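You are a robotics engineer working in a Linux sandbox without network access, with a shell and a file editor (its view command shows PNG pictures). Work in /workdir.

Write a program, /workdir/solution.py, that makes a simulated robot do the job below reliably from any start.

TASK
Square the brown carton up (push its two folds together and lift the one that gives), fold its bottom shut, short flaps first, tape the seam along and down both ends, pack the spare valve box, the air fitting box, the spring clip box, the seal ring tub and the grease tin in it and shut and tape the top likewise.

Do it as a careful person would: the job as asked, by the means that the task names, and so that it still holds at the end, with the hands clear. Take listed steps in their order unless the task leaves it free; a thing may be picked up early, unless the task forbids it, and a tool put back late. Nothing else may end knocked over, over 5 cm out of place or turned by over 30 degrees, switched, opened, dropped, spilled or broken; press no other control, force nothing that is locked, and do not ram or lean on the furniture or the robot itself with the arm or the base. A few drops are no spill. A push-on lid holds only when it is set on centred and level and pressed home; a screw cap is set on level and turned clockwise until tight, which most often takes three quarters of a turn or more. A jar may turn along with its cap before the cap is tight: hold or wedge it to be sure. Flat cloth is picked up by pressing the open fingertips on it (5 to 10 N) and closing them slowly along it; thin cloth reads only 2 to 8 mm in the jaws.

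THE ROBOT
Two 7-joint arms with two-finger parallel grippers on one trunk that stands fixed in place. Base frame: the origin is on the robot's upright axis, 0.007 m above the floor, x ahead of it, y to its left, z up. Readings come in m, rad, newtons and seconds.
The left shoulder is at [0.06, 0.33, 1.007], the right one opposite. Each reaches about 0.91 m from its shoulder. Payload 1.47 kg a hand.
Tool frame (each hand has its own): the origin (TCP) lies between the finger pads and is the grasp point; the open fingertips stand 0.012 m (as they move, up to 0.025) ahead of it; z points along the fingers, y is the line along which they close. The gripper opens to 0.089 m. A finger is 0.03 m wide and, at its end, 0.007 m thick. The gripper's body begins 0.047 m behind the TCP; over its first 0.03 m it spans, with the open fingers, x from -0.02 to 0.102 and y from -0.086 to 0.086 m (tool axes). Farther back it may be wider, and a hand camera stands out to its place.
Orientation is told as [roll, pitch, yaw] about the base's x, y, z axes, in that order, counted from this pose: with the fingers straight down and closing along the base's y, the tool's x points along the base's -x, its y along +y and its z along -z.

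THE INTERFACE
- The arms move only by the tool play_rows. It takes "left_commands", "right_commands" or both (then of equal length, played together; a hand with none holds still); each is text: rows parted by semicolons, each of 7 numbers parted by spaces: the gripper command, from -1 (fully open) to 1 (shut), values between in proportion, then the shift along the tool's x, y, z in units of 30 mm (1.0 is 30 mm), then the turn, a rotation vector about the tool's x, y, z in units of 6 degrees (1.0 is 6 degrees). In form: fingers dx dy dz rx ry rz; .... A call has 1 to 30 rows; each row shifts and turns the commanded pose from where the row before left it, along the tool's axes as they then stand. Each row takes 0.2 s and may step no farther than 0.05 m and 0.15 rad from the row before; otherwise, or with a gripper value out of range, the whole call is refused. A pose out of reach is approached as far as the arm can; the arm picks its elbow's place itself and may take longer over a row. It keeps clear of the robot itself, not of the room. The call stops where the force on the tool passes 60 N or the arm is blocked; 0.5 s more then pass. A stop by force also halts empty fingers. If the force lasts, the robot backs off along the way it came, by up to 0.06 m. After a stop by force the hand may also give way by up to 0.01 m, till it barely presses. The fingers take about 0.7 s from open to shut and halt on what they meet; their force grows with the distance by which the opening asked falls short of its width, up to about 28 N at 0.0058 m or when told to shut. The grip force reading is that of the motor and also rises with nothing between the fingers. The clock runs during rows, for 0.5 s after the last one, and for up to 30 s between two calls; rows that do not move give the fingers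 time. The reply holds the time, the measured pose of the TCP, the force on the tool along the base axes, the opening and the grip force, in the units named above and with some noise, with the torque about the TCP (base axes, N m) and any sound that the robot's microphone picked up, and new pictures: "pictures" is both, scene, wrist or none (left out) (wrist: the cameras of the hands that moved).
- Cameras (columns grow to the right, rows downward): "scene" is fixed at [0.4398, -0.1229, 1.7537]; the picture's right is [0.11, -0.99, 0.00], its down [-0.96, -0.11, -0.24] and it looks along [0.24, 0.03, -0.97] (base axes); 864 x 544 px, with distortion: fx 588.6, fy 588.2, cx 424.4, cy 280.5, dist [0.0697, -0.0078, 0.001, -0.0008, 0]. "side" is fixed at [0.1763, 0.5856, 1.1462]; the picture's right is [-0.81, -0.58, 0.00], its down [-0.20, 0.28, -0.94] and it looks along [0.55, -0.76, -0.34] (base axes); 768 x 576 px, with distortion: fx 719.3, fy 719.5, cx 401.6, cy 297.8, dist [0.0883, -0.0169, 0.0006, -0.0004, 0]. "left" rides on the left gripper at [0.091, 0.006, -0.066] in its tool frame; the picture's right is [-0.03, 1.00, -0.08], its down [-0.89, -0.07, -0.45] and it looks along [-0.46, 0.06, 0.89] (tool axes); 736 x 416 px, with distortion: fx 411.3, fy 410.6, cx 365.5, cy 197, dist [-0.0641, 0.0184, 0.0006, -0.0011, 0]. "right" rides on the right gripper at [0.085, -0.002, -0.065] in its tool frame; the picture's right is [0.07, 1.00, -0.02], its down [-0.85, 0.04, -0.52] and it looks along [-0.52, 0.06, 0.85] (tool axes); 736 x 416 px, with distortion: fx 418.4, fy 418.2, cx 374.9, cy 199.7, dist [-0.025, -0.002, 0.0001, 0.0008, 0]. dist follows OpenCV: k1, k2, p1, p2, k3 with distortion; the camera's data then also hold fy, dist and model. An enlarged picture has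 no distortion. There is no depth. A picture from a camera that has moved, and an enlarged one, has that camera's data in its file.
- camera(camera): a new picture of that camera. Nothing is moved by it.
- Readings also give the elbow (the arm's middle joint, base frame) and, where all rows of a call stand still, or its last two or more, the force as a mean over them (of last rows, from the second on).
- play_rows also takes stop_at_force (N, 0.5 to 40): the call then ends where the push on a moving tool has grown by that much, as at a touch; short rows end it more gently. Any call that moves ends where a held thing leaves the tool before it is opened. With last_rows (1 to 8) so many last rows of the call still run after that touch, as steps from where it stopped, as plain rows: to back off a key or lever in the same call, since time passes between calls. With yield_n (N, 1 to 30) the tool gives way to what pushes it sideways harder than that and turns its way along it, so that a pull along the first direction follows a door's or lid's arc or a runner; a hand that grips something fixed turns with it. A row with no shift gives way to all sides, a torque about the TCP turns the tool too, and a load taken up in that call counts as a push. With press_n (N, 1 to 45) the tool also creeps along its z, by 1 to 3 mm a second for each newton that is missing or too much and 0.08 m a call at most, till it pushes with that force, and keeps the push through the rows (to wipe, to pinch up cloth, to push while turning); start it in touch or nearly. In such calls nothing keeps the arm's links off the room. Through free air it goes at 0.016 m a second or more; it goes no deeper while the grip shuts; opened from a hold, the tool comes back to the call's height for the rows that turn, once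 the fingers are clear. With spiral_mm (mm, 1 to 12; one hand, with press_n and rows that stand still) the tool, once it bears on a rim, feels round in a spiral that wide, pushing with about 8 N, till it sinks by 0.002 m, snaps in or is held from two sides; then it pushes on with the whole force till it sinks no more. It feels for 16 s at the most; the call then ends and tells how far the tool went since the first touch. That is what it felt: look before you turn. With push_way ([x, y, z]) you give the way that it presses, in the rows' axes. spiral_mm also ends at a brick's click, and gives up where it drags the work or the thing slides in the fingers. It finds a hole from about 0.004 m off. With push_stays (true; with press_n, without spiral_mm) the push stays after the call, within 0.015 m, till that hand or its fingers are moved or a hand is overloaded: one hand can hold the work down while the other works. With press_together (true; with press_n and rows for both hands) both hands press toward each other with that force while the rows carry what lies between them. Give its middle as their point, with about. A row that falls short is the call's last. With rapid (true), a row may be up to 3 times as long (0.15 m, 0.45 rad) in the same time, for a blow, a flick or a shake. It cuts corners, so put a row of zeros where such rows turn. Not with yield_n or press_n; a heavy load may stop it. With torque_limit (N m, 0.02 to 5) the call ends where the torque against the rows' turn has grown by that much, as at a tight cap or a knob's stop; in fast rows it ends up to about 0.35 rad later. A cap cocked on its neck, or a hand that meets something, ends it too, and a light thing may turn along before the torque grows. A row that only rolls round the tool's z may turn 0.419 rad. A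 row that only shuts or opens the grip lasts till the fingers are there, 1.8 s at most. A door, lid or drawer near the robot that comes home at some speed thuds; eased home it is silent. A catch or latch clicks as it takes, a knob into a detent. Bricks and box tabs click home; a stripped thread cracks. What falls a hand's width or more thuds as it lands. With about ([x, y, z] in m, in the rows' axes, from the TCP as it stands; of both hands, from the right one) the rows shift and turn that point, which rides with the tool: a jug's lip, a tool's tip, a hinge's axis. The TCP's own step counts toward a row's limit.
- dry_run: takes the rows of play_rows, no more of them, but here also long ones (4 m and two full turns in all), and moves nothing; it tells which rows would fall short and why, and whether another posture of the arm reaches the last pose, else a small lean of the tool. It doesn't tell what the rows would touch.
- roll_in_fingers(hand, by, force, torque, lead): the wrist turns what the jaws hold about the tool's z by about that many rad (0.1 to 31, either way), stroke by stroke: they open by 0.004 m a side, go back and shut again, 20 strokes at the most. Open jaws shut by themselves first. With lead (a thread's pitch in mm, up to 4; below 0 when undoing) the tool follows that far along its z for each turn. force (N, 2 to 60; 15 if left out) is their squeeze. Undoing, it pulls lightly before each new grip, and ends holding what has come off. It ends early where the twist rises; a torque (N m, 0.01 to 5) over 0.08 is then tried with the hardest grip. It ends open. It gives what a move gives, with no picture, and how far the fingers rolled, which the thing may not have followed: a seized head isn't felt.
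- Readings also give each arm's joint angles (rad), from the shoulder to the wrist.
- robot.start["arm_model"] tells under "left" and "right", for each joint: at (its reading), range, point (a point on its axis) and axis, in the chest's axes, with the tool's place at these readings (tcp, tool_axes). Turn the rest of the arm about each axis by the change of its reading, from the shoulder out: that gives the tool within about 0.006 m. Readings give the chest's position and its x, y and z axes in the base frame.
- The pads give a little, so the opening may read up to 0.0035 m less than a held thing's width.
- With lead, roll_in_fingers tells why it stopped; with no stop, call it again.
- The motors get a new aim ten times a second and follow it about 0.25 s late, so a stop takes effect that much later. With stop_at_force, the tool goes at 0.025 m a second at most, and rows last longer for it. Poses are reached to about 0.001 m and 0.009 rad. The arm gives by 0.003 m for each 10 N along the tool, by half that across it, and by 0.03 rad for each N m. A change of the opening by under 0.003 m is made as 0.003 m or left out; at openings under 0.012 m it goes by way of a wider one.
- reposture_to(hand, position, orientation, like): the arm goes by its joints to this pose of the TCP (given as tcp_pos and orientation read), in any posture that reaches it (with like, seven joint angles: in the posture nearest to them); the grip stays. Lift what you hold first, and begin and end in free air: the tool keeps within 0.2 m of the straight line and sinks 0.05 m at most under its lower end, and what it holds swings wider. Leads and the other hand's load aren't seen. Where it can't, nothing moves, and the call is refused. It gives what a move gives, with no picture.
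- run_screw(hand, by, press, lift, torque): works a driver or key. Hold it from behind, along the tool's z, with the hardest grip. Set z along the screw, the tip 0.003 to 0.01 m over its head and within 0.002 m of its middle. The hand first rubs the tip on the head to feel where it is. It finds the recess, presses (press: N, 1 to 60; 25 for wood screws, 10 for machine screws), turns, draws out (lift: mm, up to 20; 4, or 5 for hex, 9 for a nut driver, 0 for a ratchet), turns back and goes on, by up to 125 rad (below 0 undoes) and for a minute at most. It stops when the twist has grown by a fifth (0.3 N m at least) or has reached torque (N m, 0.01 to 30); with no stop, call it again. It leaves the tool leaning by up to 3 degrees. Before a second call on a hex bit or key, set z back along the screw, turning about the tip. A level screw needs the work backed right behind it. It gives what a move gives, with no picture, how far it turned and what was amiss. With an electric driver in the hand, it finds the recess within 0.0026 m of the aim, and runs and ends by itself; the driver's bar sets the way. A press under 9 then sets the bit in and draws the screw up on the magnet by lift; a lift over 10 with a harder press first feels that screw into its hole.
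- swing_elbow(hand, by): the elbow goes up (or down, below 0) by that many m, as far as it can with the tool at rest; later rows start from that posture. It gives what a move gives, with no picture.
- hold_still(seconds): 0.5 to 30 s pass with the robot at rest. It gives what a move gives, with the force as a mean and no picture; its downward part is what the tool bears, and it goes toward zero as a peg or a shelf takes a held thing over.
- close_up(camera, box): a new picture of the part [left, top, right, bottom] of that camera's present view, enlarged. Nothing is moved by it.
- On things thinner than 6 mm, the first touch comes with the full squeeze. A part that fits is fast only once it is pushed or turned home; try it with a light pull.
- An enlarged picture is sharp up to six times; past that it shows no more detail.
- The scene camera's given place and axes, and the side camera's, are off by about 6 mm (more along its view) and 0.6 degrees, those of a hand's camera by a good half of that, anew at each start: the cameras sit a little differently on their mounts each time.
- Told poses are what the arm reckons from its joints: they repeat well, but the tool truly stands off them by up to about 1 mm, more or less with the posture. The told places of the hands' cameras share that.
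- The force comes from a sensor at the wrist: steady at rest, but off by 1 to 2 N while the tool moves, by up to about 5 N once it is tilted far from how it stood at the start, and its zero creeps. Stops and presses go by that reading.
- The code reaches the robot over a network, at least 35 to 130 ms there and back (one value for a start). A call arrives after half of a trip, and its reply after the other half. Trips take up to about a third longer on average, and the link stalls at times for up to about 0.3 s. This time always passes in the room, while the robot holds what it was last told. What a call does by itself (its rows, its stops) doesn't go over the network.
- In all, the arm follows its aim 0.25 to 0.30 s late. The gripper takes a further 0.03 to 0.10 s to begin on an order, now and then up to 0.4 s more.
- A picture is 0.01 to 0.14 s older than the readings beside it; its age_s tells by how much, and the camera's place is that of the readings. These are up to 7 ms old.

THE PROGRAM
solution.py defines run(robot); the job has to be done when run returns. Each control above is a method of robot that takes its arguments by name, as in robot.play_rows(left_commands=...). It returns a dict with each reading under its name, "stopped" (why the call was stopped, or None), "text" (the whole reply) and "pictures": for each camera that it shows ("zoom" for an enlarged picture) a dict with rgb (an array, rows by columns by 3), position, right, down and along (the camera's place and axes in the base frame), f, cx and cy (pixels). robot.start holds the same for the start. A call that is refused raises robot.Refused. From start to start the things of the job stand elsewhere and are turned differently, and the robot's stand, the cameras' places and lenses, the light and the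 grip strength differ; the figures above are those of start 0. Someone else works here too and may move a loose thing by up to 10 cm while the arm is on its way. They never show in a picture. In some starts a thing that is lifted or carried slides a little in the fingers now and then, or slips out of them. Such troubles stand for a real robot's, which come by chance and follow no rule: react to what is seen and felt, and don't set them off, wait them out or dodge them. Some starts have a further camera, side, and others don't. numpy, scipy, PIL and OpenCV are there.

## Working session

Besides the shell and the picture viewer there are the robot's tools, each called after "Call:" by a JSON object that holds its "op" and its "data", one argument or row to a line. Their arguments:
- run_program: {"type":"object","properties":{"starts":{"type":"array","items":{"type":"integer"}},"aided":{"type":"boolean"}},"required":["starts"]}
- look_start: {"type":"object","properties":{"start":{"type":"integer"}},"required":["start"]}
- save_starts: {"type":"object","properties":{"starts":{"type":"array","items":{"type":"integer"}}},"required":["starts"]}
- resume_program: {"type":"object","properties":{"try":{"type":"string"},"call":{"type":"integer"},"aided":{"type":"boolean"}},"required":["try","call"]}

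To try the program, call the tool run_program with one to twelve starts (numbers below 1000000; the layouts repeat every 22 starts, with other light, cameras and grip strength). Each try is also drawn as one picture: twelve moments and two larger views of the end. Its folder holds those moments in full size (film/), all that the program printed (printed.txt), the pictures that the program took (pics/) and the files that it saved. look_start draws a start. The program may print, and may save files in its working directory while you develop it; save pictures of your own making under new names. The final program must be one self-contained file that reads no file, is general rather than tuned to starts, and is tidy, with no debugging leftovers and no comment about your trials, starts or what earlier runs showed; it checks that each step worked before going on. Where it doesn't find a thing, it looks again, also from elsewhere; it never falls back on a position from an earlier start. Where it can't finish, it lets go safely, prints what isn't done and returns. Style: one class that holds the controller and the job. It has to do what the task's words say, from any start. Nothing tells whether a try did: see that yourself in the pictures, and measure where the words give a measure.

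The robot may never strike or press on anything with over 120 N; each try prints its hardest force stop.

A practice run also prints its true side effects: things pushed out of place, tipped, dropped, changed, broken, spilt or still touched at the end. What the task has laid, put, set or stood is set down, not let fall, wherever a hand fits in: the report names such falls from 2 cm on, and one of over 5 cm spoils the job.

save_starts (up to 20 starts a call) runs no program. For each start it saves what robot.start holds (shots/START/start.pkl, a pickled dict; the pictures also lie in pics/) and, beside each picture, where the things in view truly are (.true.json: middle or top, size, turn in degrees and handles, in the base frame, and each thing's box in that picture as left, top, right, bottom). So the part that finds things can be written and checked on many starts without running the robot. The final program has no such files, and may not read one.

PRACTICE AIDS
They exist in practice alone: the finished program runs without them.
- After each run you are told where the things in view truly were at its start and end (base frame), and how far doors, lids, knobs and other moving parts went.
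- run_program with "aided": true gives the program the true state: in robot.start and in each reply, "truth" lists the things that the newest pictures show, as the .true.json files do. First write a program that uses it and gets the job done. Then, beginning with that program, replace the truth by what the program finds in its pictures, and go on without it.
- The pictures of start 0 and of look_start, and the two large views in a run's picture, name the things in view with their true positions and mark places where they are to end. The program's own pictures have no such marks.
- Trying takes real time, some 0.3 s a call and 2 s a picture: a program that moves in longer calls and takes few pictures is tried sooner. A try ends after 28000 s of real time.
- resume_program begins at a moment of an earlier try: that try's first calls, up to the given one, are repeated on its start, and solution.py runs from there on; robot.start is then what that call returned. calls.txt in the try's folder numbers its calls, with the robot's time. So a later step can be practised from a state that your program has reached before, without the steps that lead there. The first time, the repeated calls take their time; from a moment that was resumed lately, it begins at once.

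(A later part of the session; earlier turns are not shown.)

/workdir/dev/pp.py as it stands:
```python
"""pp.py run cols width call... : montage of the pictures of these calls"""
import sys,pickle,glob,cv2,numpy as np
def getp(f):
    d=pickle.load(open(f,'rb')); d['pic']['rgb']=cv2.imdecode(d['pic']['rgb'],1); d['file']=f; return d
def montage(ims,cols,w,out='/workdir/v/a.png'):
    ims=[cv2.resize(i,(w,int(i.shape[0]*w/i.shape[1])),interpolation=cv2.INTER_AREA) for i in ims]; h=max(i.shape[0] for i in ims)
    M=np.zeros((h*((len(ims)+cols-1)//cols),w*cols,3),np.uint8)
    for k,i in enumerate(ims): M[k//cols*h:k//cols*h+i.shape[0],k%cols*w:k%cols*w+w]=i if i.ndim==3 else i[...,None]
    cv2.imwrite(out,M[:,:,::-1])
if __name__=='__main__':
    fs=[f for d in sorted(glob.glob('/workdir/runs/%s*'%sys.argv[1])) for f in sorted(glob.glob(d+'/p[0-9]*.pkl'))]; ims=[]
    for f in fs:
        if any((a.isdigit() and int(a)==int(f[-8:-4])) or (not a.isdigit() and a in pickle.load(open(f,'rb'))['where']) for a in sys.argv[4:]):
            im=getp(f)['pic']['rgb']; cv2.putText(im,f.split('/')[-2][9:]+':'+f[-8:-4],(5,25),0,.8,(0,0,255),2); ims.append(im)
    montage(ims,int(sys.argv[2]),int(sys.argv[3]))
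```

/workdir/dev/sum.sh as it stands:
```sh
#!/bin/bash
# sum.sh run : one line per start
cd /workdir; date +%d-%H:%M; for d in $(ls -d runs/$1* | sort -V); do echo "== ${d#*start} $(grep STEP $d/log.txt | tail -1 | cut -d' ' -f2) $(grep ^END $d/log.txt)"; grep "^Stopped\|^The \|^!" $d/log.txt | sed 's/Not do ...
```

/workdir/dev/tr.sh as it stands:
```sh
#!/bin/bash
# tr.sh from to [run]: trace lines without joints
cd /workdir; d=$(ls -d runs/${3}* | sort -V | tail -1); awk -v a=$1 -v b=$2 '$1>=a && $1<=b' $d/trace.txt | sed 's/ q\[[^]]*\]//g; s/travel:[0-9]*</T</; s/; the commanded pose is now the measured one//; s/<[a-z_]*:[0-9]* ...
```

Call:
{"op": "run_program", "data": {
  "starts": [300,301,302,303,304,305,306,307,308,309,310]
}}

```text
start 300: the program ran to its end; ended at 931 s after 511 calls; force stops 0; side effects: none; picture: runs/082_start300/film.png
truly, at the start (base frame, m): brown carton middle [0.617, -0.271, 0.76], turned -94.0 degrees; spare valve box middle [0.827, -0.103, 0.776], turned -111.0 degrees; brown carton inside top [0.572, -0.267, 0.846], turned -94.0 degrees; air fitting box middle [0.658, -0.043, 0.774], turned -81.0 degrees; spring clip box middle [0.836, 0.005, 0.772], turned -39.0 degrees; seal ring tub middle [0.527, -0.009, 0.779], turned 26.0 degrees; grease tin middle [0.591, 0.156, 0.773], turned 148.0 degrees; brown carton back bottom flap middle [0.51, -0.433, 0.769], turned to 0.0 degrees (shut 90.0, open 0.0); brown carton front bottom flap middle [0.523, -0.264, 0.76], turned to 0.0 degrees (shut 90.0, open 0.0); brown carton left bottom flap middle [0.53, -0.229, 0.767], turned to 0.0 degrees (shut 90.0, open 0.0); brown carton right bottom flap middle [0.511, -0.468, 0.763], turned to -0.0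 degrees (shut 90.0, open 0.0); brown carton back wall middle [0.604, -0.44, 0.769], turned to 178.0 degrees (shut 90.0, open 0.0); brown carton left wall middle [0.62, -0.236, 0.767], turned to 2.0 degrees (shut 90.0, open 0.0); brown carton right wall middle [0.601, -0.476, 0.763], turned to 2.0 degrees (shut 90.0, open 0.0); brown carton back top flap middle [0.697, -0.448, 0.769], turned to 0.0 degrees (shut 90.0, open 0.0); brown carton front top flap middle [0.71, -0.278, 0.76], turned to 0.0 degrees (shut 90.0, open 0.0)
truly, at the end (base frame, m): brown carton middle [0.666, -0.026, 0.81], turned -29.0 degrees; spare valve box middle [0.54, -0.127, 0.783], turned -29.0 degrees; brown carton inside top [0.624, -0.102, 0.766], turned -29.0 degrees; air fitting box middle [0.684, -0.106, 0.781], turned 9.0 degrees; spring clip box middle [0.634, -0.176, 0.779], turned -26.0 degrees; seal ring tub middle [0.608, -0.09, 0.785], turned 74.0 degrees; grease tin middle [0.57, -0.04, 0.78], turned 97.0 degrees
truly, parts that move: brown carton back bottom flap turns from 90 (shut) to 0 (open) degrees: 0 at the start, 0 to 90.3 on the way, 90 at the end; brown carton front bottom flap turns from 90 (shut) to 0 (open) degrees: 0 at the start, -0.1 to 90.3 on the way, 90 at the end; brown carton left bottom flap turns from 90 (shut) to 0 (open) degrees: 0 at the start, 0 to 99.6 on the way, 89.7 at the end; brown carton right bottom flap turns from 90 (shut) to 0 (open) degrees: -0 at the start, -0 to 97.1 on the way, 89.7 at the end; brown carton back wall turns from 90 (shut) to 0 (open) degrees: 178 at the start, 45 to 178 on the way, 89.1 at the end; brown carton left wall turns from 90 (shut) to 0 (open) degrees: 2 at the start, 2 to 109.9 on the way, 90.9 at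 the end; brown carton right wall turns from 90 (shut) to 0 (open) degrees: 2 at the start, 2 to 135 on the way, 90.9 at the end; brown carton back top flap turns from 90 (shut) to 0 (open) degrees: 0 at the start, 0 to 90.3 on the way, 90.2 at the end

start 301: the program ran to its end; ended at 916 s after 497 calls; force stops 0; side effects: none; picture: runs/082_start301/film.png
truly, at the start (base frame, m): brown carton middle [0.695, -0.149, 0.766], turned -95.0 degrees; spare valve box middle [0.619, 0.266, 0.783], turned -74.0 degrees; brown carton inside top [0.65, -0.146, 0.852], turned -95.0 degrees; air fitting box middle [0.541, 0.183, 0.781], turned 19.0 degrees; spring clip box middle [0.651, 0.119, 0.779], turned -48.0 degrees; seal ring tub middle [0.549, 0.089, 0.784], turned 90.0 degrees; grease tin middle [0.818, 0.246, 0.78], turned 179.0 degrees; brown carton front bottom flap middle [0.601, -0.142, 0.766], turned to -0.0 degrees (shut 90.0, open 0.0); brown carton back bottom flap middle [0.587, -0.311, 0.775], turned to 0.0 degrees (shut 90.0, open 0.0); brown carton left bottom flap middle [0.608, -0.107, 0.773], turned to 0.0 degrees (shut 90.0, open 0.0); brown carton right bottom flap middle [0.588, -0.346, 0.769], turned to -0.0 degrees (shut 90.0, open 0.0)
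truly, at the end (base frame, m): brown carton middle [0.69, 0.018, 0.816], turned -29.0 degrees; spare valve box middle [0.567, -0.083, 0.79], turned -29.0 degrees; brown carton inside top [0.648, -0.058, 0.772], turned -29.0 degrees; air fitting box middle [0.712, -0.064, 0.788], turned 9.0 degrees; spring clip box middle [0.66, -0.133, 0.786], turned -26.0 degrees; seal ring tub middle [0.633, -0.049, 0.789], turned 127.0 degrees; grease tin middle [0.597, 0.0, 0.788], turned 116.0 degrees
truly, parts that move: brown carton front bottom flap turns from 90 (shut) to 0 (open) degrees: -0 at the start, -2.3 to 90.3 on the way, 90 at the end; brown carton back bottom flap turns from 90 (shut) to 0 (open) degrees: 0 at the start, 0 to 90.3 on the way, 90 at the end; brown carton left bottom flap turns from 90 (shut) to 0 (open) degrees: 0 at the start, 0 to 98.9 on the way, 89.7 at the end; brown carton right bottom flap turns from 90 (shut) to 0 (open) degrees: -0 at the start, -0.3 to 96.9 on the way, 89.7 at the end; brown carton right wall turns from 90 (shut) to 0 (open) degrees: 2 at the start, 2 to 110 on the way, 90 at the end; brown carton back wall turns from 90 (shut) to 0 (open) degrees: 178 at the start, 45 to 178 on the way, 90 at the end; brown carton right top flap turns from 90 (shut) to 0 (open) degrees: -0 at the start, -0.1 to 96.6 on the way, 90 at the end; brown carton back top flap turns from 90 (shut) to 0 (open) degrees: 0 at the start, 0 to 90.3 on the way, 90.2 at the end

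start 302: the program ran to its end; ended at 809 s after 464 calls; force stops 0; side effects: sp rings on the floor; picture: runs/082_start302/film.png
truly, at the start (base frame, m): brown carton middle [0.65, -0.215, 0.768], turned -99.0 degrees; spare valve box middle [0.695, -0.022, 0.784], turned -60.0 degrees; brown carton inside top [0.606, -0.208, 0.855], turned -99.0 degrees; air fitting box middle [0.644, 0.098, 0.782], turned -106.0 degrees; spring clip box middle [0.57, -0.013, 0.781], turned -172.0 degrees; seal ring tub middle [0.802, -0.025, 0.787], turned -97.0 degrees; grease tin middle [0.829, 0.146, 0.784], turned -102.0 degrees; brown carton back bottom flap middle [0.53, -0.368, 0.778], turned to 0.0 degrees (shut 90.0, open 0.0); brown carton front bottom flap middle [0.558, -0.2, 0.768], turned to 0.0 degrees (shut 90.0, open 0.0); brown carton left bottom flap middle [0.567, -0.166, 0.775], turned to 0.0 degrees (shut 90.0, open 0.0); brown carton right bottom flap middle [0.528, -0.403, 0.771], turned to -0.0 degrees (shut 90.0, open 0.0); brown carton back wall middle [0.622, -0.383, 0.778], turned to 178.0 degrees (shut 90.0, open 0.0); brown carton left wall middle [0.656, -0.181, 0.775], turned to 2.0 degrees (shut 90.0, open 0.0); brown carton right wall middle [0.617, -0.418, 0.771], turned to 2.0 degrees (shut 90.0, open 0.0)
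truly, at the end (base frame, m): brown carton middle [0.684, 0.013, 0.819], turned -30.0 degrees; spare valve box middle [0.559, -0.088, 0.791], turned -30.0 degrees; brown carton inside top [0.64, -0.062, 0.774], turned -30.0 degrees; air fitting box middle [0.789, 0.367, 0.782], turned 3.0 degrees; spring clip box middle [0.651, -0.138, 0.788], turned 153.0 degrees; grease tin middle [0.829, 0.146, 0.784], turned -102.0 degrees; brown carton left top flap middle [0.535, -0.001, 0.909], turned to 0.0 degrees (shut 90.0, open 0.0)
truly, parts that move: brown carton back bottom flap turns from 90 (shut) to 0 (open) degrees: 0 at the start, 0 to 90.3 on the way, 90 at the end; brown carton front bottom flap turns from 90 (shut) to 0 (open) degrees: 0 at the start, -0.1 to 90.3 on the way, 90 at the end; brown carton left bottom flap turns from 90 (shut) to 0 (open) degrees: 0 at the start, 0 to 97.5 on the way, 89.7 at the end; brown carton right bottom flap turns from 90 (shut) to 0 (open) degrees: -0 at the start, -0 to 95.6 on the way, 89.7 at the end; brown carton back wall turns from 90 (shut) to 0 (open) degrees: 178 at the start, 45 to 178 on the way, 90 at the end; brown carton left wall turns from 90 (shut) to 0 (open) degrees: 2 at the start, 2 to 109 on the way, 90 at the end; brown carton right wall turns from 90 (shut) to 0 (open) degrees: 2 at the start, 2 to 135 on the way, 90 at the end; brown carton right top flap turns from 90 (shut) to 0 (open) degrees: -0 at the start, -0 to -0 on the way, -0 at the end

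start 303: the program ran to its end; ended at 895 s after 491 calls; force stops 0; side effects: none; picture: runs/082_start303/film.png
truly, at the start (base frame, m): brown carton middle [0.634, -0.149, 0.754], turned -82.0 degrees; spare valve box middle [0.877, 0.168, 0.771], turned 166.0 degrees; brown carton inside top [0.59, -0.155, 0.841], turned -82.0 degrees; air fitting box middle [0.695, 0.201, 0.769], turned 160.0 degrees; spring clip box middle [0.766, 0.058, 0.767], turned -122.0 degrees; seal ring tub middle [0.581, 0.172, 0.773], turned -144.0 degrees; grease tin middle [0.591, 0.039, 0.768], turned 158.0 degrees; brown carton front bottom flap middle [0.541, -0.162, 0.754], turned to 0.0 degrees (shut 90.0, open 0.0); brown carton left bottom flap middle [0.54, -0.127, 0.761], turned to 0.0 degrees (shut 90.0, open 0.0); brown carton back bottom flap middle [0.564, -0.33, 0.764], turned to 0.0 degrees (shut 90.0, open 0.0); brown carton right bottom flap middle [0.572, -0.365, 0.757], turned to -0.0 degrees (shut 90.0, open 0.0); brown carton left wall middle [0.629, -0.115, 0.761], turned to 2.0 degrees (shut 90.0, open 0.0); brown carton back wall middle [0.657, -0.318, 0.764], turned to 178.0 degrees (shut 90.0, open 0.0); brown carton right wall middle [0.661, -0.353, 0.757], turned to 2.0 degrees (shut 90.0, open 0.0)
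truly, at the end (base frame, m): brown carton middle [0.715, 0.022, 0.804], turned -32.0 degrees; spare valve box middle [0.586, -0.073, 0.778], turned 148.0 degrees; brown carton inside top [0.669, -0.052, 0.76], turned -32.0 degrees; air fitting box middle [0.733, -0.06, 0.776], turned -173.0 degrees; spring clip box middle [0.679, -0.13, 0.774], turned 151.0 degrees; seal ring tub middle [0.655, -0.041, 0.778], turned -115.0 degrees; grease tin middle [0.618, 0.009, 0.775], turned 118.0 degrees
truly, parts that move: brown carton front bottom flap turns from 90 (shut) to 0 (open) degrees: 0 at the start, -0.1 to 90.3 on the way, 90 at the end; brown carton left bottom flap turns from 90 (shut) to 0 (open) degrees: 0 at the start, 0 to 97.2 on the way, 89.7 at the end; brown carton back bottom flap turns from 90 (shut) to 0 (open) degrees: 0 at the start, 0 to 90.3 on the way, 90 at the end; brown carton right bottom flap turns from 90 (shut) to 0 (open) degrees: -0 at the start, -0 to 95.7 on the way, 89.7 at the end; brown carton left wall turns from 90 (shut) to 0 (open) degrees: 2 at the start, 2 to 109.2 on the way, 90.2 at the end; brown carton back wall turns from 90 (shut) to 0 (open) degrees: 178 at the start, 45 to 178 on the way, 89.8 at the end; brown carton right wall turns from 90 (shut) to 0 (open) degrees: 2 at the start, 2 to 135 on the way, 90.2 at the end; brown carton right top flap turns from 90 (shut) to 0 (open) degrees: -0 at the start, -0 to 95.5 on the way, 90 at the end

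start 304: the program ran to its end; ended at 955 s after 535 calls; force stops 0; side effects: none; picture: runs/082_start304/film.png
truly, at the start (base frame, m): brown carton middle [0.652, -0.19, 0.768], turned -106.0 degrees; spare valve box middle [0.539, 0.107, 0.786], turned -127.0 degrees; brown carton inside top [0.609, -0.177, 0.855], turned -106.0 degrees; air fitting box middle [0.623, 0.179, 0.784], turned -42.0 degrees; spring clip box middle [0.688, 0.011, 0.782], turned -163.0 degrees; seal ring tub middle [0.759, 0.164, 0.787], turned 33.0 degrees; grease tin middle [0.661, 0.091, 0.782], turned -179.0 degrees; brown carton back bottom flap middle [0.514, -0.326, 0.778], turned to 0.0 degrees (shut 90.0, open 0.0); brown carton right bottom flap middle [0.507, -0.361, 0.771], turned to -0.0 degrees (shut 90.0, open 0.0); brown carton front bottom flap middle [0.562, -0.163, 0.768], turned to 0.0 degrees (shut 90.0, open 0.0); brown carton back wall middle [0.604, -0.353, 0.778], turned to 178.0 degrees (shut 90.0, open 0.0); brown carton left bottom flap middle [0.575, -0.131, 0.775], turned to 0.0 degrees (shut 90.0, open 0.0); brown carton right wall middle [0.594, -0.387, 0.771], turned to 2.0 degrees (shut 90.0, open 0.0); brown carton left wall middle [0.661, -0.156, 0.775], turned to 2.0 degrees (shut 90.0, open 0.0); brown carton back top flap middle [0.694, -0.379, 0.778], turned to 0.0 degrees (shut 90.0, open 0.0); brown carton right top flap middle [0.68, -0.412, 0.771], turned to -0.0 degrees (shut 90.0, open 0.0)
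truly, at the end (base frame, m): brown carton middle [0.666, -0.023, 0.819], turned -30.0 degrees; air fitting box middle [0.684, -0.104, 0.791], turned 8.0 degrees; spring clip box middle [0.631, -0.173, 0.789], turned 154.0 degrees; grease tin middle [0.572, -0.037, 0.789], turned 132.0 degrees
truly, parts that move: brown carton back bottom flap turns from 90 (shut) to 0 (open) degrees: 0 at the start, -0.6 to 90.3 on the way, 90 at the end; brown carton right bottom flap turns from 90 (shut) to 0 (open) degrees: -0 at the start, -0 to 95.8 on the way, 89.7 at the end; brown carton front bottom flap turns from 90 (shut) to 0 (open) degrees: 0 at the start, -2.2 to 90.3 on the way, 90 at the end; brown carton back wall turns from 90 (shut) to 0 (open) degrees: 178 at the start, 45 to 178 on the way, 89.2 at the end; brown carton left bottom flap turns from 90 (shut) to 0 (open) degrees: 0 at the start, 0 to 98.2 on the way, 89.7 at the end; brown carton right wall turns from 90 (shut) to 0 (open) degrees: 2 at the start, 2 to 135 on the way, 90.8 at the end; brown carton left wall turns from 90 (shut) to 0 (open) degrees: 2 at the start, 2 to 109.4 on the way, 90.8 at the end; brown carton back top flap turns from 90 (shut) to 0 (open) degrees: 0 at the start, 0 to 90.3 on the way, 90.2 at the end

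start 305: the program ran to its end; ended at 1883 s after 1200 calls; force stops 0; side effects: spare valve box was let fall 2 cm into its place; picture: runs/082_start305/film.png
truly, at the start (base frame, m): brown carton middle [0.682, -0.193, 0.764], turned -80.0 degrees; spare valve box middle [0.714, 0.118, 0.78], turned 176.0 degrees; brown carton inside top [0.639, -0.201, 0.851], turned -80.0 degrees; air fitting box middle [0.825, 0.074, 0.778], turned -5.0 degrees; spring clip box middle [0.603, 0.19, 0.776], turned 164.0 degrees; seal ring tub middle [0.546, 0.092, 0.783], turned -87.0 degrees; grease tin middle [0.714, 0.199, 0.777], turned 174.0 degrees; brown carton left bottom flap middle [0.588, -0.175, 0.771], turned to 0.0 degrees (shut 90.0, open 0.0); brown carton front bottom flap middle [0.59, -0.21, 0.764], turned to 0.0 degrees (shut 90.0, open 0.0); brown carton back bottom flap middle [0.621, -0.377, 0.774], turned to 0.0 degrees (shut 90.0, open 0.0); brown carton left wall middle [0.676, -0.158, 0.771], turned to 2.0 degrees (shut 90.0, open 0.0); brown carton right bottom flap middle [0.631, -0.411, 0.767], turned to -0.0 degrees (shut 90.0, open 0.0); brown carton back wall middle [0.713, -0.36, 0.774], turned to 178.0 degrees (shut 90.0, open 0.0)
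truly, at the end (base frame, m): brown carton middle [0.69, 0.021, 0.814], turned -30.0 degrees; spare valve box middle [0.886, 0.187, 0.78], turned 169.0 degrees; brown carton inside top [0.646, -0.054, 0.77], turned -30.0 degrees; air fitting box middle [0.64, 0.171, 0.778], turned -15.0 degrees; spring clip box middle [0.544, 0.192, 0.776], turned 164.0 degrees; seal ring tub middle [0.79, 0.189, 0.783], turned -41.0 degrees; grease tin middle [0.714, 0.206, 0.777], turned 174.0 degrees; brown carton left top flap middle [0.541, 0.007, 0.904], turned to 0.0 degrees (shut 90.0, open 0.0)
truly, parts that move: brown carton left bottom flap turns from 90 (shut) to 0 (open) degrees: 0 at the start, 0 to 98.7 on the way, 89.9 at the end; brown carton front bottom flap turns from 90 (shut) to 0 (open) degrees: 0 at the start, -0.1 to 90.3 on the way, 90.2 at the end; brown carton back bottom flap turns from 90 (shut) to 0 (open) degrees: 0 at the start, 0 to 90.3 on the way, 90.2 at the end; brown carton left wall turns from 90 (shut) to 0 (open) degrees: 2 at the start, 2 to 134.9 on the way, 89.9 at the end; brown carton right bottom flap turns from 90 (shut) to 0 (open) degrees: -0 at the start, -0.1 to 96.6 on the way, 89.9 at the end; brown carton back wall turns from 90 (shut) to 0 (open) degrees: 178 at the start, 45.1 to 178 on the way, 90.1 at the end; brown carton right wall turns from 90 (shut) to 0 (open) degrees: 2 at the start, 2 to 134.9 on the way, 89.9 at the end; brown carton back top flap turns from 90 (shut) to 0 (open) degrees: 0 at the start, -0.3 to 1.9 on the way, 0.1 at the end

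start 306: the program ran to its end; ended at 896 s after 486 calls; force stops 0; side effects: none; picture: runs/082_start306/film.png
truly, at the start (base frame, m): brown carton middle [0.661, -0.097, 0.752], turned -77.0 degrees; spare valve box middle [0.495, 0.186, 0.768], turned 83.0 degrees; brown carton inside top [0.618, -0.107, 0.839], turned -77.0 degrees; air fitting box middle [0.606, 0.253, 0.766], turned 95.0 degrees; spring clip box middle [0.829, 0.031, 0.764], turned -156.0 degrees; seal ring tub middle [0.801, 0.139, 0.771], turned 74.0 degrees; grease tin middle [0.59, 0.105, 0.767], turned 146.0 degrees; brown carton front bottom flap middle [0.57, -0.118, 0.752], turned to -0.0 degrees (shut 90.0, open 0.0); brown carton left bottom flap middle [0.565, -0.083, 0.759], turned to 0.0 degrees (shut 90.0, open 0.0); brown carton back bottom flap middle [0.609, -0.283, 0.762], turned to 0.0 degrees (shut 90.0, open 0.0); brown carton right bottom flap middle [0.621, -0.317, 0.755], turned to -0.0 degrees (shut 90.0, open 0.0); brown carton left wall middle [0.653, -0.062, 0.759], turned to 2.0 degrees (shut 90.0, open 0.0); brown carton back wall middle [0.7, -0.262, 0.762], turned to 178.0 degrees (shut 90.0, open 0.0); brown carton right wall middle [0.708, -0.296, 0.755], turned to 2.0 degrees (shut 90.0, open 0.0); brown carton left top flap middle [0.74, -0.042, 0.759], turned to 0.0 degrees (shut 90.0, open 0.0); brown carton front top flap middle [0.752, -0.075, 0.752], turned to -0.0 degrees (shut 90.0, open 0.0)
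truly, at the end (base frame, m): brown carton middle [0.672, -0.011, 0.802], turned -30.0 degrees; air fitting box middle [0.69, -0.091, 0.773], turned -171.0 degrees
truly, parts that move: brown carton front bottom flap turns from 90 (shut) to 0 (open) degrees: -0 at the start, -0.1 to 90.3 on the way, 90 at the end; brown carton left bottom flap turns from 90 (shut) to 0 (open) degrees: 0 at the start, 0 to 98 on the way, 89.7 at the end; brown carton back bottom flap turns from 90 (shut) to 0 (open) degrees: 0 at the start, 0 to 90.3 on the way, 90 at the end; brown carton right bottom flap turns from 90 (shut) to 0 (open) degrees: -0 at the start, -0 to 95.8 on the way, 89.7 at the end; brown carton left wall turns from 90 (shut) to 0 (open) degrees: 2 at the start, 2 to 108.9 on the way, 90.2 at the end; brown carton back wall turns from 90 (shut) to 0 (open) degrees: 178 at the start, 45.3 to 178 on the way, 89.8 at the end; brown carton right wall turns from 90 (shut) to 0 (open) degrees: 2 at the start, 2 to 134.7 on the way, 90.2 at the end; brown carton left top flap turns from 90 (shut) to 0 (open) degrees: 0 at the start, 0 to 97.9 on the way, 90 at the end

start 307: the program ran to its end; ended at 992 s after 531 calls; force stops 0; side effects: none; picture: runs/082_start307/film.png
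truly, at the start (base frame, m): brown carton middle [0.648, -0.148, 0.768], turned -73.0 degrees; spare valve box middle [0.602, 0.223, 0.784], turned -33.0 degrees; brown carton inside top [0.606, -0.161, 0.855], turned -73.0 degrees; air fitting box middle [0.606, 0.088, 0.782], turned -83.0 degrees; spring clip box middle [0.729, 0.058, 0.78], turned 135.0 degrees; seal ring tub middle [0.723, 0.229, 0.787], turned 143.0 degrees; grease tin middle [0.773, 0.165, 0.783], turned -178.0 degrees; brown carton left bottom flap middle [0.552, -0.141, 0.775], turned to 0.0 degrees (shut 90.0, open 0.0); brown carton front bottom flap middle [0.559, -0.175, 0.768], turned to 0.0 degrees (shut 90.0, open 0.0); brown carton left wall middle [0.638, -0.115, 0.775], turned to 2.0 degrees (shut 90.0, open 0.0); brown carton back bottom flap middle [0.607, -0.338, 0.778], turned to 0.0 degrees (shut 90.0, open 0.0); brown carton right bottom flap middle [0.621, -0.371, 0.771], turned to -0.0 degrees (shut 90.0, open 0.0); brown carton left top flap middle [0.725, -0.089, 0.775], turned to 0.0 degrees (shut 90.0, open 0.0); brown carton back wall middle [0.697, -0.311, 0.778], turned to 178.0 degrees (shut 90.0, open 0.0); brown carton front top flap middle [0.738, -0.122, 0.768], turned to 0.0 degrees (shut 90.0, open 0.0); brown carton right wall middle [0.707, -0.345, 0.771], turned to 2.0 degrees (shut 90.0, open 0.0)
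truly, at the end (base frame, m): brown carton middle [0.669, -0.02, 0.819], turned -29.0 degrees
truly, parts that move: brown carton left bottom flap turns from 90 (shut) to 0 (open) degrees: 0 at the start, 0 to 99.1 on the way, 89.7 at the end; brown carton front bottom flap turns from 90 (shut) to 0 (open) degrees: 0 at the start, 0 to 90.3 on the way, 90 at the end; brown carton left wall turns from 90 (shut) to 0 (open) degrees: 2 at the start, 2 to 109.7 on the way, 90.8 at the end; brown carton back bottom flap turns from 90 (shut) to 0 (open) degrees: 0 at the start, 0 to 90.3 on the way, 90 at the end; brown carton right bottom flap turns from 90 (shut) to 0 (open) degrees: -0 at the start, -0 to 97.2 on the way, 89.7 at the end; brown carton left top flap turns from 90 (shut) to 0 (open) degrees: 0 at the start, 0 to 98.4 on the way, 90 at the end; brown carton back wall turns from 90 (shut) to 0 (open) degrees: 178 at the start, 45.4 to 178 on the way, 89.2 at the end; brown carton front top flap turns from 90 (shut) to 0 (open) degrees: 0 at the start, -0.3 to 90.3 on the way, 90.3 at the end

start 308: the program ran to its end; ended at 1022 s after 559 calls; force stops 0; side effects: none; picture: runs/082_start308/film.png
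truly, at the start (base frame, m): brown carton middle [0.663, -0.14, 0.755], turned -93.0 degrees; spare valve box middle [0.867, 0.066, 0.772], turned 9.0 degrees; brown carton inside top [0.618, -0.138, 0.841], turned -93.0 degrees; air fitting box middle [0.684, 0.23, 0.77], turned -161.0 degrees; spring clip box middle [0.73, 0.094, 0.768], turned 33.0 degrees; seal ring tub middle [0.617, 0.053, 0.773], turned -44.0 degrees; grease tin middle [0.535, 0.214, 0.769], turned -116.0 degrees; brown carton back bottom flap middle [0.56, -0.305, 0.764], turned to 0.0 degrees (shut 90.0, open 0.0); brown carton right bottom flap middle [0.562, -0.34, 0.758], turned to -0.0 degrees (shut 90.0, open 0.0); brown carton back wall middle [0.654, -0.31, 0.764], turned to 178.0 degrees (shut 90.0, open 0.0); brown carton front bottom flap middle [0.569, -0.135, 0.755], turned to 0.0 degrees (shut 90.0, open 0.0); brown carton left bottom flap middle [0.575, -0.1, 0.761], turned to 0.0 degrees (shut 90.0, open 0.0); brown carton left wall middle [0.664, -0.105, 0.761], turned to 2.0 degrees (shut 90.0, open 0.0); brown carton back top flap middle [0.747, -0.315, 0.764], turned to 0.0 degrees (shut 90.0, open 0.0); brown carton front top flap middle [0.756, -0.145, 0.755], turned to 0.0 degrees (shut 90.0, open 0.0); brown carton left top flap middle [0.754, -0.11, 0.761], turned to 0.0 degrees (shut 90.0, open 0.0)
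truly, at the end (base frame, m): brown carton middle [0.659, -0.019, 0.805], turned -30.0 degrees; spare valve box middle [0.534, -0.119, 0.779], turned -30.0 degrees; air fitting box middle [0.679, -0.099, 0.777], turned -171.0 degrees; seal ring tub middle [0.602, -0.083, 0.779], turned 0.0 degrees; grease tin middle [0.565, -0.034, 0.776], turned -171.0 degrees
truly, parts that move: brown carton back bottom flap turns from 90 (shut) to 0 (open) degrees: 0 at the start, 0 to 90.3 on the way, 90 at the end; brown carton right bottom flap turns from 90 (shut) to 0 (open) degrees: -0 at the start, -0 to 97.1 on the way, 89.7 at the end; brown carton back wall turns from 90 (shut) to 0 (open) degrees: 178 at the start, 45 to 178 on the way, 90.1 at the end; brown carton front bottom flap turns from 90 (shut) to 0 (open) degrees: 0 at the start, -1 to 90.3 on the way, 90 at the end; brown carton left bottom flap turns from 90 (shut) to 0 (open) degrees: 0 at the start, 0 to 98.3 on the way, 89.7 at the end; brown carton left wall turns from 90 (shut) to 0 (open) degrees: 2 at the start, 2 to 135 on the way, 89.9 at the end; brown carton back top flap turns from 90 (shut) to 0 (open) degrees: 0 at the start, 0 to 90.3 on the way, 90.2 at the end; brown carton front top flap turns from 90 (shut) to 0 (open) degrees: 0 at the start, -1.3 to 90.3 on the way, 90.3 at the end

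start 309: the program ran to its end; ended at 1013 s after 549 calls; force stops 0; side effects: none; picture: runs/082_start309/film.png
truly, at the start (base frame, m): brown carton middle [0.677, -0.207, 0.77], turned -86.0 degrees; spare valve box middle [0.874, 0.18, 0.786], turned -32.0 degrees; brown carton inside top [0.632, -0.21, 0.857], turned -86.0 degrees; air fitting box middle [0.596, 0.119, 0.784], turned 115.0 degrees; spring clip box middle [0.73, 0.128, 0.783], turned -167.0 degrees; seal ring tub middle [0.687, 0.294, 0.789], turned 78.0 degrees; grease tin middle [0.593, 0.012, 0.785], turned 86.0 degrees; brown carton left bottom flap middle [0.585, -0.178, 0.777], turned to 0.0 degrees (shut 90.0, open 0.0); brown carton front bottom flap middle [0.583, -0.213, 0.77], turned to -0.0 degrees (shut 90.0, open 0.0); brown carton back bottom flap middle [0.595, -0.382, 0.78], turned to 0.0 degrees (shut 90.0, open 0.0); brown carton left wall middle [0.674, -0.172, 0.777], turned to 2.0 degrees (shut 90.0, open 0.0); brown carton right bottom flap middle [0.601, -0.417, 0.773], turned to -0.0 degrees (shut 90.0, open 0.0); brown carton back wall middle [0.688, -0.376, 0.78], turned to 178.0 degrees (shut 90.0, open 0.0); brown carton left top flap middle [0.764, -0.165, 0.777], turned to 0.0 degrees (shut 90.0, open 0.0); brown carton right wall middle [0.691, -0.411, 0.773], turned to 2.0 degrees (shut 90.0, open 0.0); brown carton front top flap middle [0.77, -0.2, 0.77], turned to -0.0 degrees (shut 90.0, open 0.0)
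truly, at the end (base frame, m): brown carton middle [0.718, 0.019, 0.821], turned -32.0 degrees
truly, parts that move: brown carton left bottom flap turns from 90 (shut) to 0 (open) degrees: 0 at the start, 0 to 98.3 on the way, 89.7 at the end; brown carton front bottom flap turns from 90 (shut) to 0 (open) degrees: -0 at the start, -0.2 to 90.3 on the way, 90 at the end; brown carton back bottom flap turns from 90 (shut) to 0 (open) degrees: 0 at the start, 0 to 90.3 on the way, 90 at the end; brown carton left wall turns from 90 (shut) to 0 (open) degrees: 2 at the start, 2 to 109 on the way, 90.4 at the end; brown carton right bottom flap turns from 90 (shut) to 0 (open) degrees: -0 at the start, -0 to 96 on the way, 89.7 at the end; brown carton back wall turns from 90 (shut) to 0 (open) degrees: 178 at the start, 45 to 178 on the way, 89.6 at the end; brown carton left top flap turns from 90 (shut) to 0 (open) degrees: 0 at the start, 0 to 97.9 on the way, 90 at the end; brown carton right wall turns from 90 (shut) to 0 (open) degrees: 2 at the start, 2 to 135 on the way, 90.4 at the end

start 310: the program ran to its end; ended at 995 s after 538 calls; force stops 0; side effects: none; picture: runs/082_start310/film.png
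truly, at the start (base frame, m): brown carton middle [0.66, -0.237, 0.765], turned -94.0 degrees; spare valve box middle [0.551, 0.01, 0.783], turned -131.0 degrees; brown carton inside top [0.615, -0.234, 0.852], turned -94.0 degrees; air fitting box middle [0.663, -0.015, 0.781], turned -88.0 degrees; spring clip box middle [0.615, 0.2, 0.779], turned 6.0 degrees; seal ring tub middle [0.836, -0.066, 0.783], turned -170.0 degrees; grease tin middle [0.792, 0.031, 0.78], turned 94.0 degrees; brown carton back bottom flap middle [0.555, -0.4, 0.775], turned to 0.0 degrees (shut 90.0, open 0.0); brown carton front bottom flap middle [0.566, -0.23, 0.765], turned to -0.0 degrees (shut 90.0, open 0.0); brown carton left bottom flap middle [0.573, -0.196, 0.772], turned to 0.0 degrees (shut 90.0, open 0.0); brown carton right bottom flap middle [0.556, -0.435, 0.768], turned to -0.0 degrees (shut 90.0, open 0.0); brown carton back wall middle [0.648, -0.406, 0.775], turned to 178.0 degrees (shut 90.0, open 0.0); brown carton left wall middle [0.662, -0.202, 0.772], turned to 2.0 degrees (shut 90.0, open 0.0); brown carton right wall middle [0.646, -0.442, 0.768], turned to 2.0 degrees (shut 90.0, open 0.0)
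truly, at the end (base frame, m): brown carton middle [0.658, -0.019, 0.816], turned -27.0 degrees; spare valve box middle [0.538, -0.124, 0.79], turned 153.0 degrees; brown carton inside top [0.619, -0.096, 0.771], turned -27.0 degrees; air fitting box middle [0.677, -0.097, 0.788], turned 12.0 degrees; seal ring tub middle [0.601, -0.084, 0.789], turned -111.0 degrees; grease tin middle [0.561, -0.038, 0.787], turned 49.0 degrees
truly, parts that move: brown carton back bottom flap turns from 90 (shut) to 0 (open) degrees: 0 at the start, 0 to 90.3 on the way, 90 at the end; brown carton front bottom flap turns from 90 (shut) to 0 (open) degrees: -0 at the start, -0.2 to 90.3 on the way, 90 at the end; brown carton left bottom flap turns from 90 (shut) to 0 (open) degrees: 0 at the start, 0 to 97.9 on the way, 89.7 at the end; brown carton right bottom flap turns from 90 (shut) to 0 (open) degrees: -0 at the start, -0 to 96.5 on the way, 89.7 at the end; brown carton back wall turns from 90 (shut) to 0 (open) degrees: 178 at the start, 45 to 178 on the way, 89.3 at the end; brown carton left wall turns from 90 (shut) to 0 (open) degrees: 2 at the start, 2 to 135 on the way, 90.7 at the end; brown carton right wall turns from 90 (shut) to 0 (open) degrees: 2 at the start, 2 to 135 on the way, 90.7 at the end; brown carton right top flap turns from 90 (shut) to 0 (open) degrees: -0 at the start, -0 to 96 on the way, 90 at the end
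```

```bash
cd /workdir; dev/sum.sh 082 | cut -c1-140 | awk '{k=$0; sub(/^! [0-9]+ /,"",k); if(k!=p) print; p=k}'; grep STEP runs/082_start305/log.txt | tr '\n' ' '
```

```text
05-08:39
== 300 9 END 511 t 931
== 301 9 END 497 t 916
! 65 the fingers do not get round the spring clip box pick:1183<put_aside:1124<rearrange:1098
== 302 6 
! 366 what the left hand held has slipped out put_in:1869<pack_item:1834<pack:1820
! 384 not found: seal ring tub look_for_items:880<pack:1819
! 423 the left arm does not reach [ 0.832 -0.17   0.891] inverse:435<travel:543<look_closely:885
! 436 the left arm does not reach [ 0.831 -0.169  0.891] inverse:435<travel:543<look_closely:885
! 449 the left arm does not reach [ 0.832 -0.169  0.891] inverse:435<travel:543<look_closely:885
! 462 not found: seal ring tub look_for_items:880<pack:1819
Stopped: not found: seal ring tub. 
== 303 9 END 491 t 895
== 304 9 END 535 t 955
! 337 what the left hand held has slipped out put_in:1867<pack_item:1834<pack:1820
! 358 what the left hand held has slipped out put_in:1869<pack_item:1834<pack:1820
== 305 6 
! 81 an item was not felt between the fingers grip:1202<pick:1184<put_aside:1124
! 286 the items could not be put aside make_room:1093
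! 641 the spare valve box could not be packed pack_item:1836<pack:1820
! 1102 what the left hand held has slipped out pick:1185<put_aside:1124<rearrange:1098
Stopped: what the left hand held has slipped out. 
== 306 9 END 486 t 896
! 56 an item was not felt between the fingers grip:1202<pick:1184<put_aside:1124
! 352 what the left hand held has slipped out pick:1185<pack_item:1833<pack:1820
== 307 9 END 531 t 992
! 52 the fingers do not get round the air fitting box pick:1183<put_aside:1124<rearrange:1098
! 200 the tape gun's handle has slid to the fingertips lay_strip:1759<tape_seam:1800
! 402 what the left hand held has slipped out pick:1185<put_aside:1124<rearrange:1098
== 308 9 END 559 t 1021
! 322 an item was not felt between the fingers grip:1202<pick:1184<pack_item:1833
== 309 9 END 549 t 1013
! 209 the tape gun sits askew in the fingers measure_gun_in_hand:1617<lay_strip:1751<tape_seam:1800
! 367 the fingers do not get round the spring clip box pick:1183<pack_item:1833<pack:1820
! 483 what the right hand held has slipped out take_gun:1580<tape_seam:1799
== 310 9 END 538 t 995
! 68 an item was not felt between the fingers grip:1202<pick:1184<put_aside:1124
STEP 0 get_bearings call 0 t 0 STEP 1 make_room call 45 t 65 STEP 2 stand_bottom_up call 339 t 503 STEP 3 fold_shut call 426 t 688 STEP 4 tape_seam call 445 t 731 STEP 5 stand_upright call 505 t 838 STEP 6 pack call 550 t 937 
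```

```bash
cd /workdir && dev/tr.sh 76 135 082_start305 | grep -v "look_for_items\|fingers:\|look_at\| T [lr] p\[5[12]" | sed 's/ o[0-9.]*\/[0-9]*//g; s/^\([0-9]*\) [0-9]* /\1 /' | cut -c1-120; python3 dev/pp.py 082_start305 3 520 47 82 287 642 1103
```

```text
82  scene
83  side
84 let_go:1934 l p[704 117 1100] F[-0.8 0.0 -1.7] 
88 T l p[584 114 893] F[-0.5 -0.4 -1.6] 
89 look_closely:886 left
90 pick:1181 l p[634 113 831] F[-0.7 -0.3 -1.8] 
91 pick:1182 l p[634 113 799] F[-0.8 -0.3 -1.8] 
93 pick:1185 l p[633 113 868] F[-0.3 -0.9 -3.7] 
94 park:1223 l p[873 172 830] F[-0.7 -0.6 -3.5] 
95 set_down:1214 l p[873 171 800] F[-0.6 -0.4 -1.8]  TOUCH
97 park:1225 l p[873 173 898] F[-0.5 -0.8 -1.6] 
101 T l p[618 99 1128] F[-0.3 0.0 -2.3] 
103 T l p[737 104 878] F[-0.9 -1.0 -1.8] 
104 look_closely:886 left
106 T l p[867 66 902] F[-0.9 -0.7 -1.7] 
107 drag:588 l p[866 66 873] F[-0.6 -0.7 -1.6] 
108 drag:589 l p[866 66 812] F[-0.5 -0.8 -2.0] 
109 drag:593 l p[823 74 813] F[-0.3 -1.5 -0.5] 
110 drag:594 l p[822 74 910] F[-0.5 -1.0 -2.2] 
114 T l p[618 99 1128] F[-0.4 0.1 -2.1] 
118 T l p[618 99 1128] F[-0.7 -1.0 -2.1] 
120 T l p[701 119 877] F[-0.7 -0.6 -1.8] 
121 look_closely:886 left
123 T l p[787 139 903] F[-0.4 -0.5 -1.2] 
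124 drag:588 l p[787 139 874] F[-0.3 -0.7 -1.0] 
125 drag:589 l p[787 139 813] F[-0.5 -0.5 -1.0] 
126 drag:593 l p[789 107 813] F[-0.4 -0.7 -0.9] 
127 drag:594 l p[790 107 914] F[-0.4 -0.8 -0.7] 
131 T l p[617 99 1127] F[-0.6 -0.2 -2.0] 
135 T l p[618 100 1128] F[-0.9 0.0 -2.1] 
```

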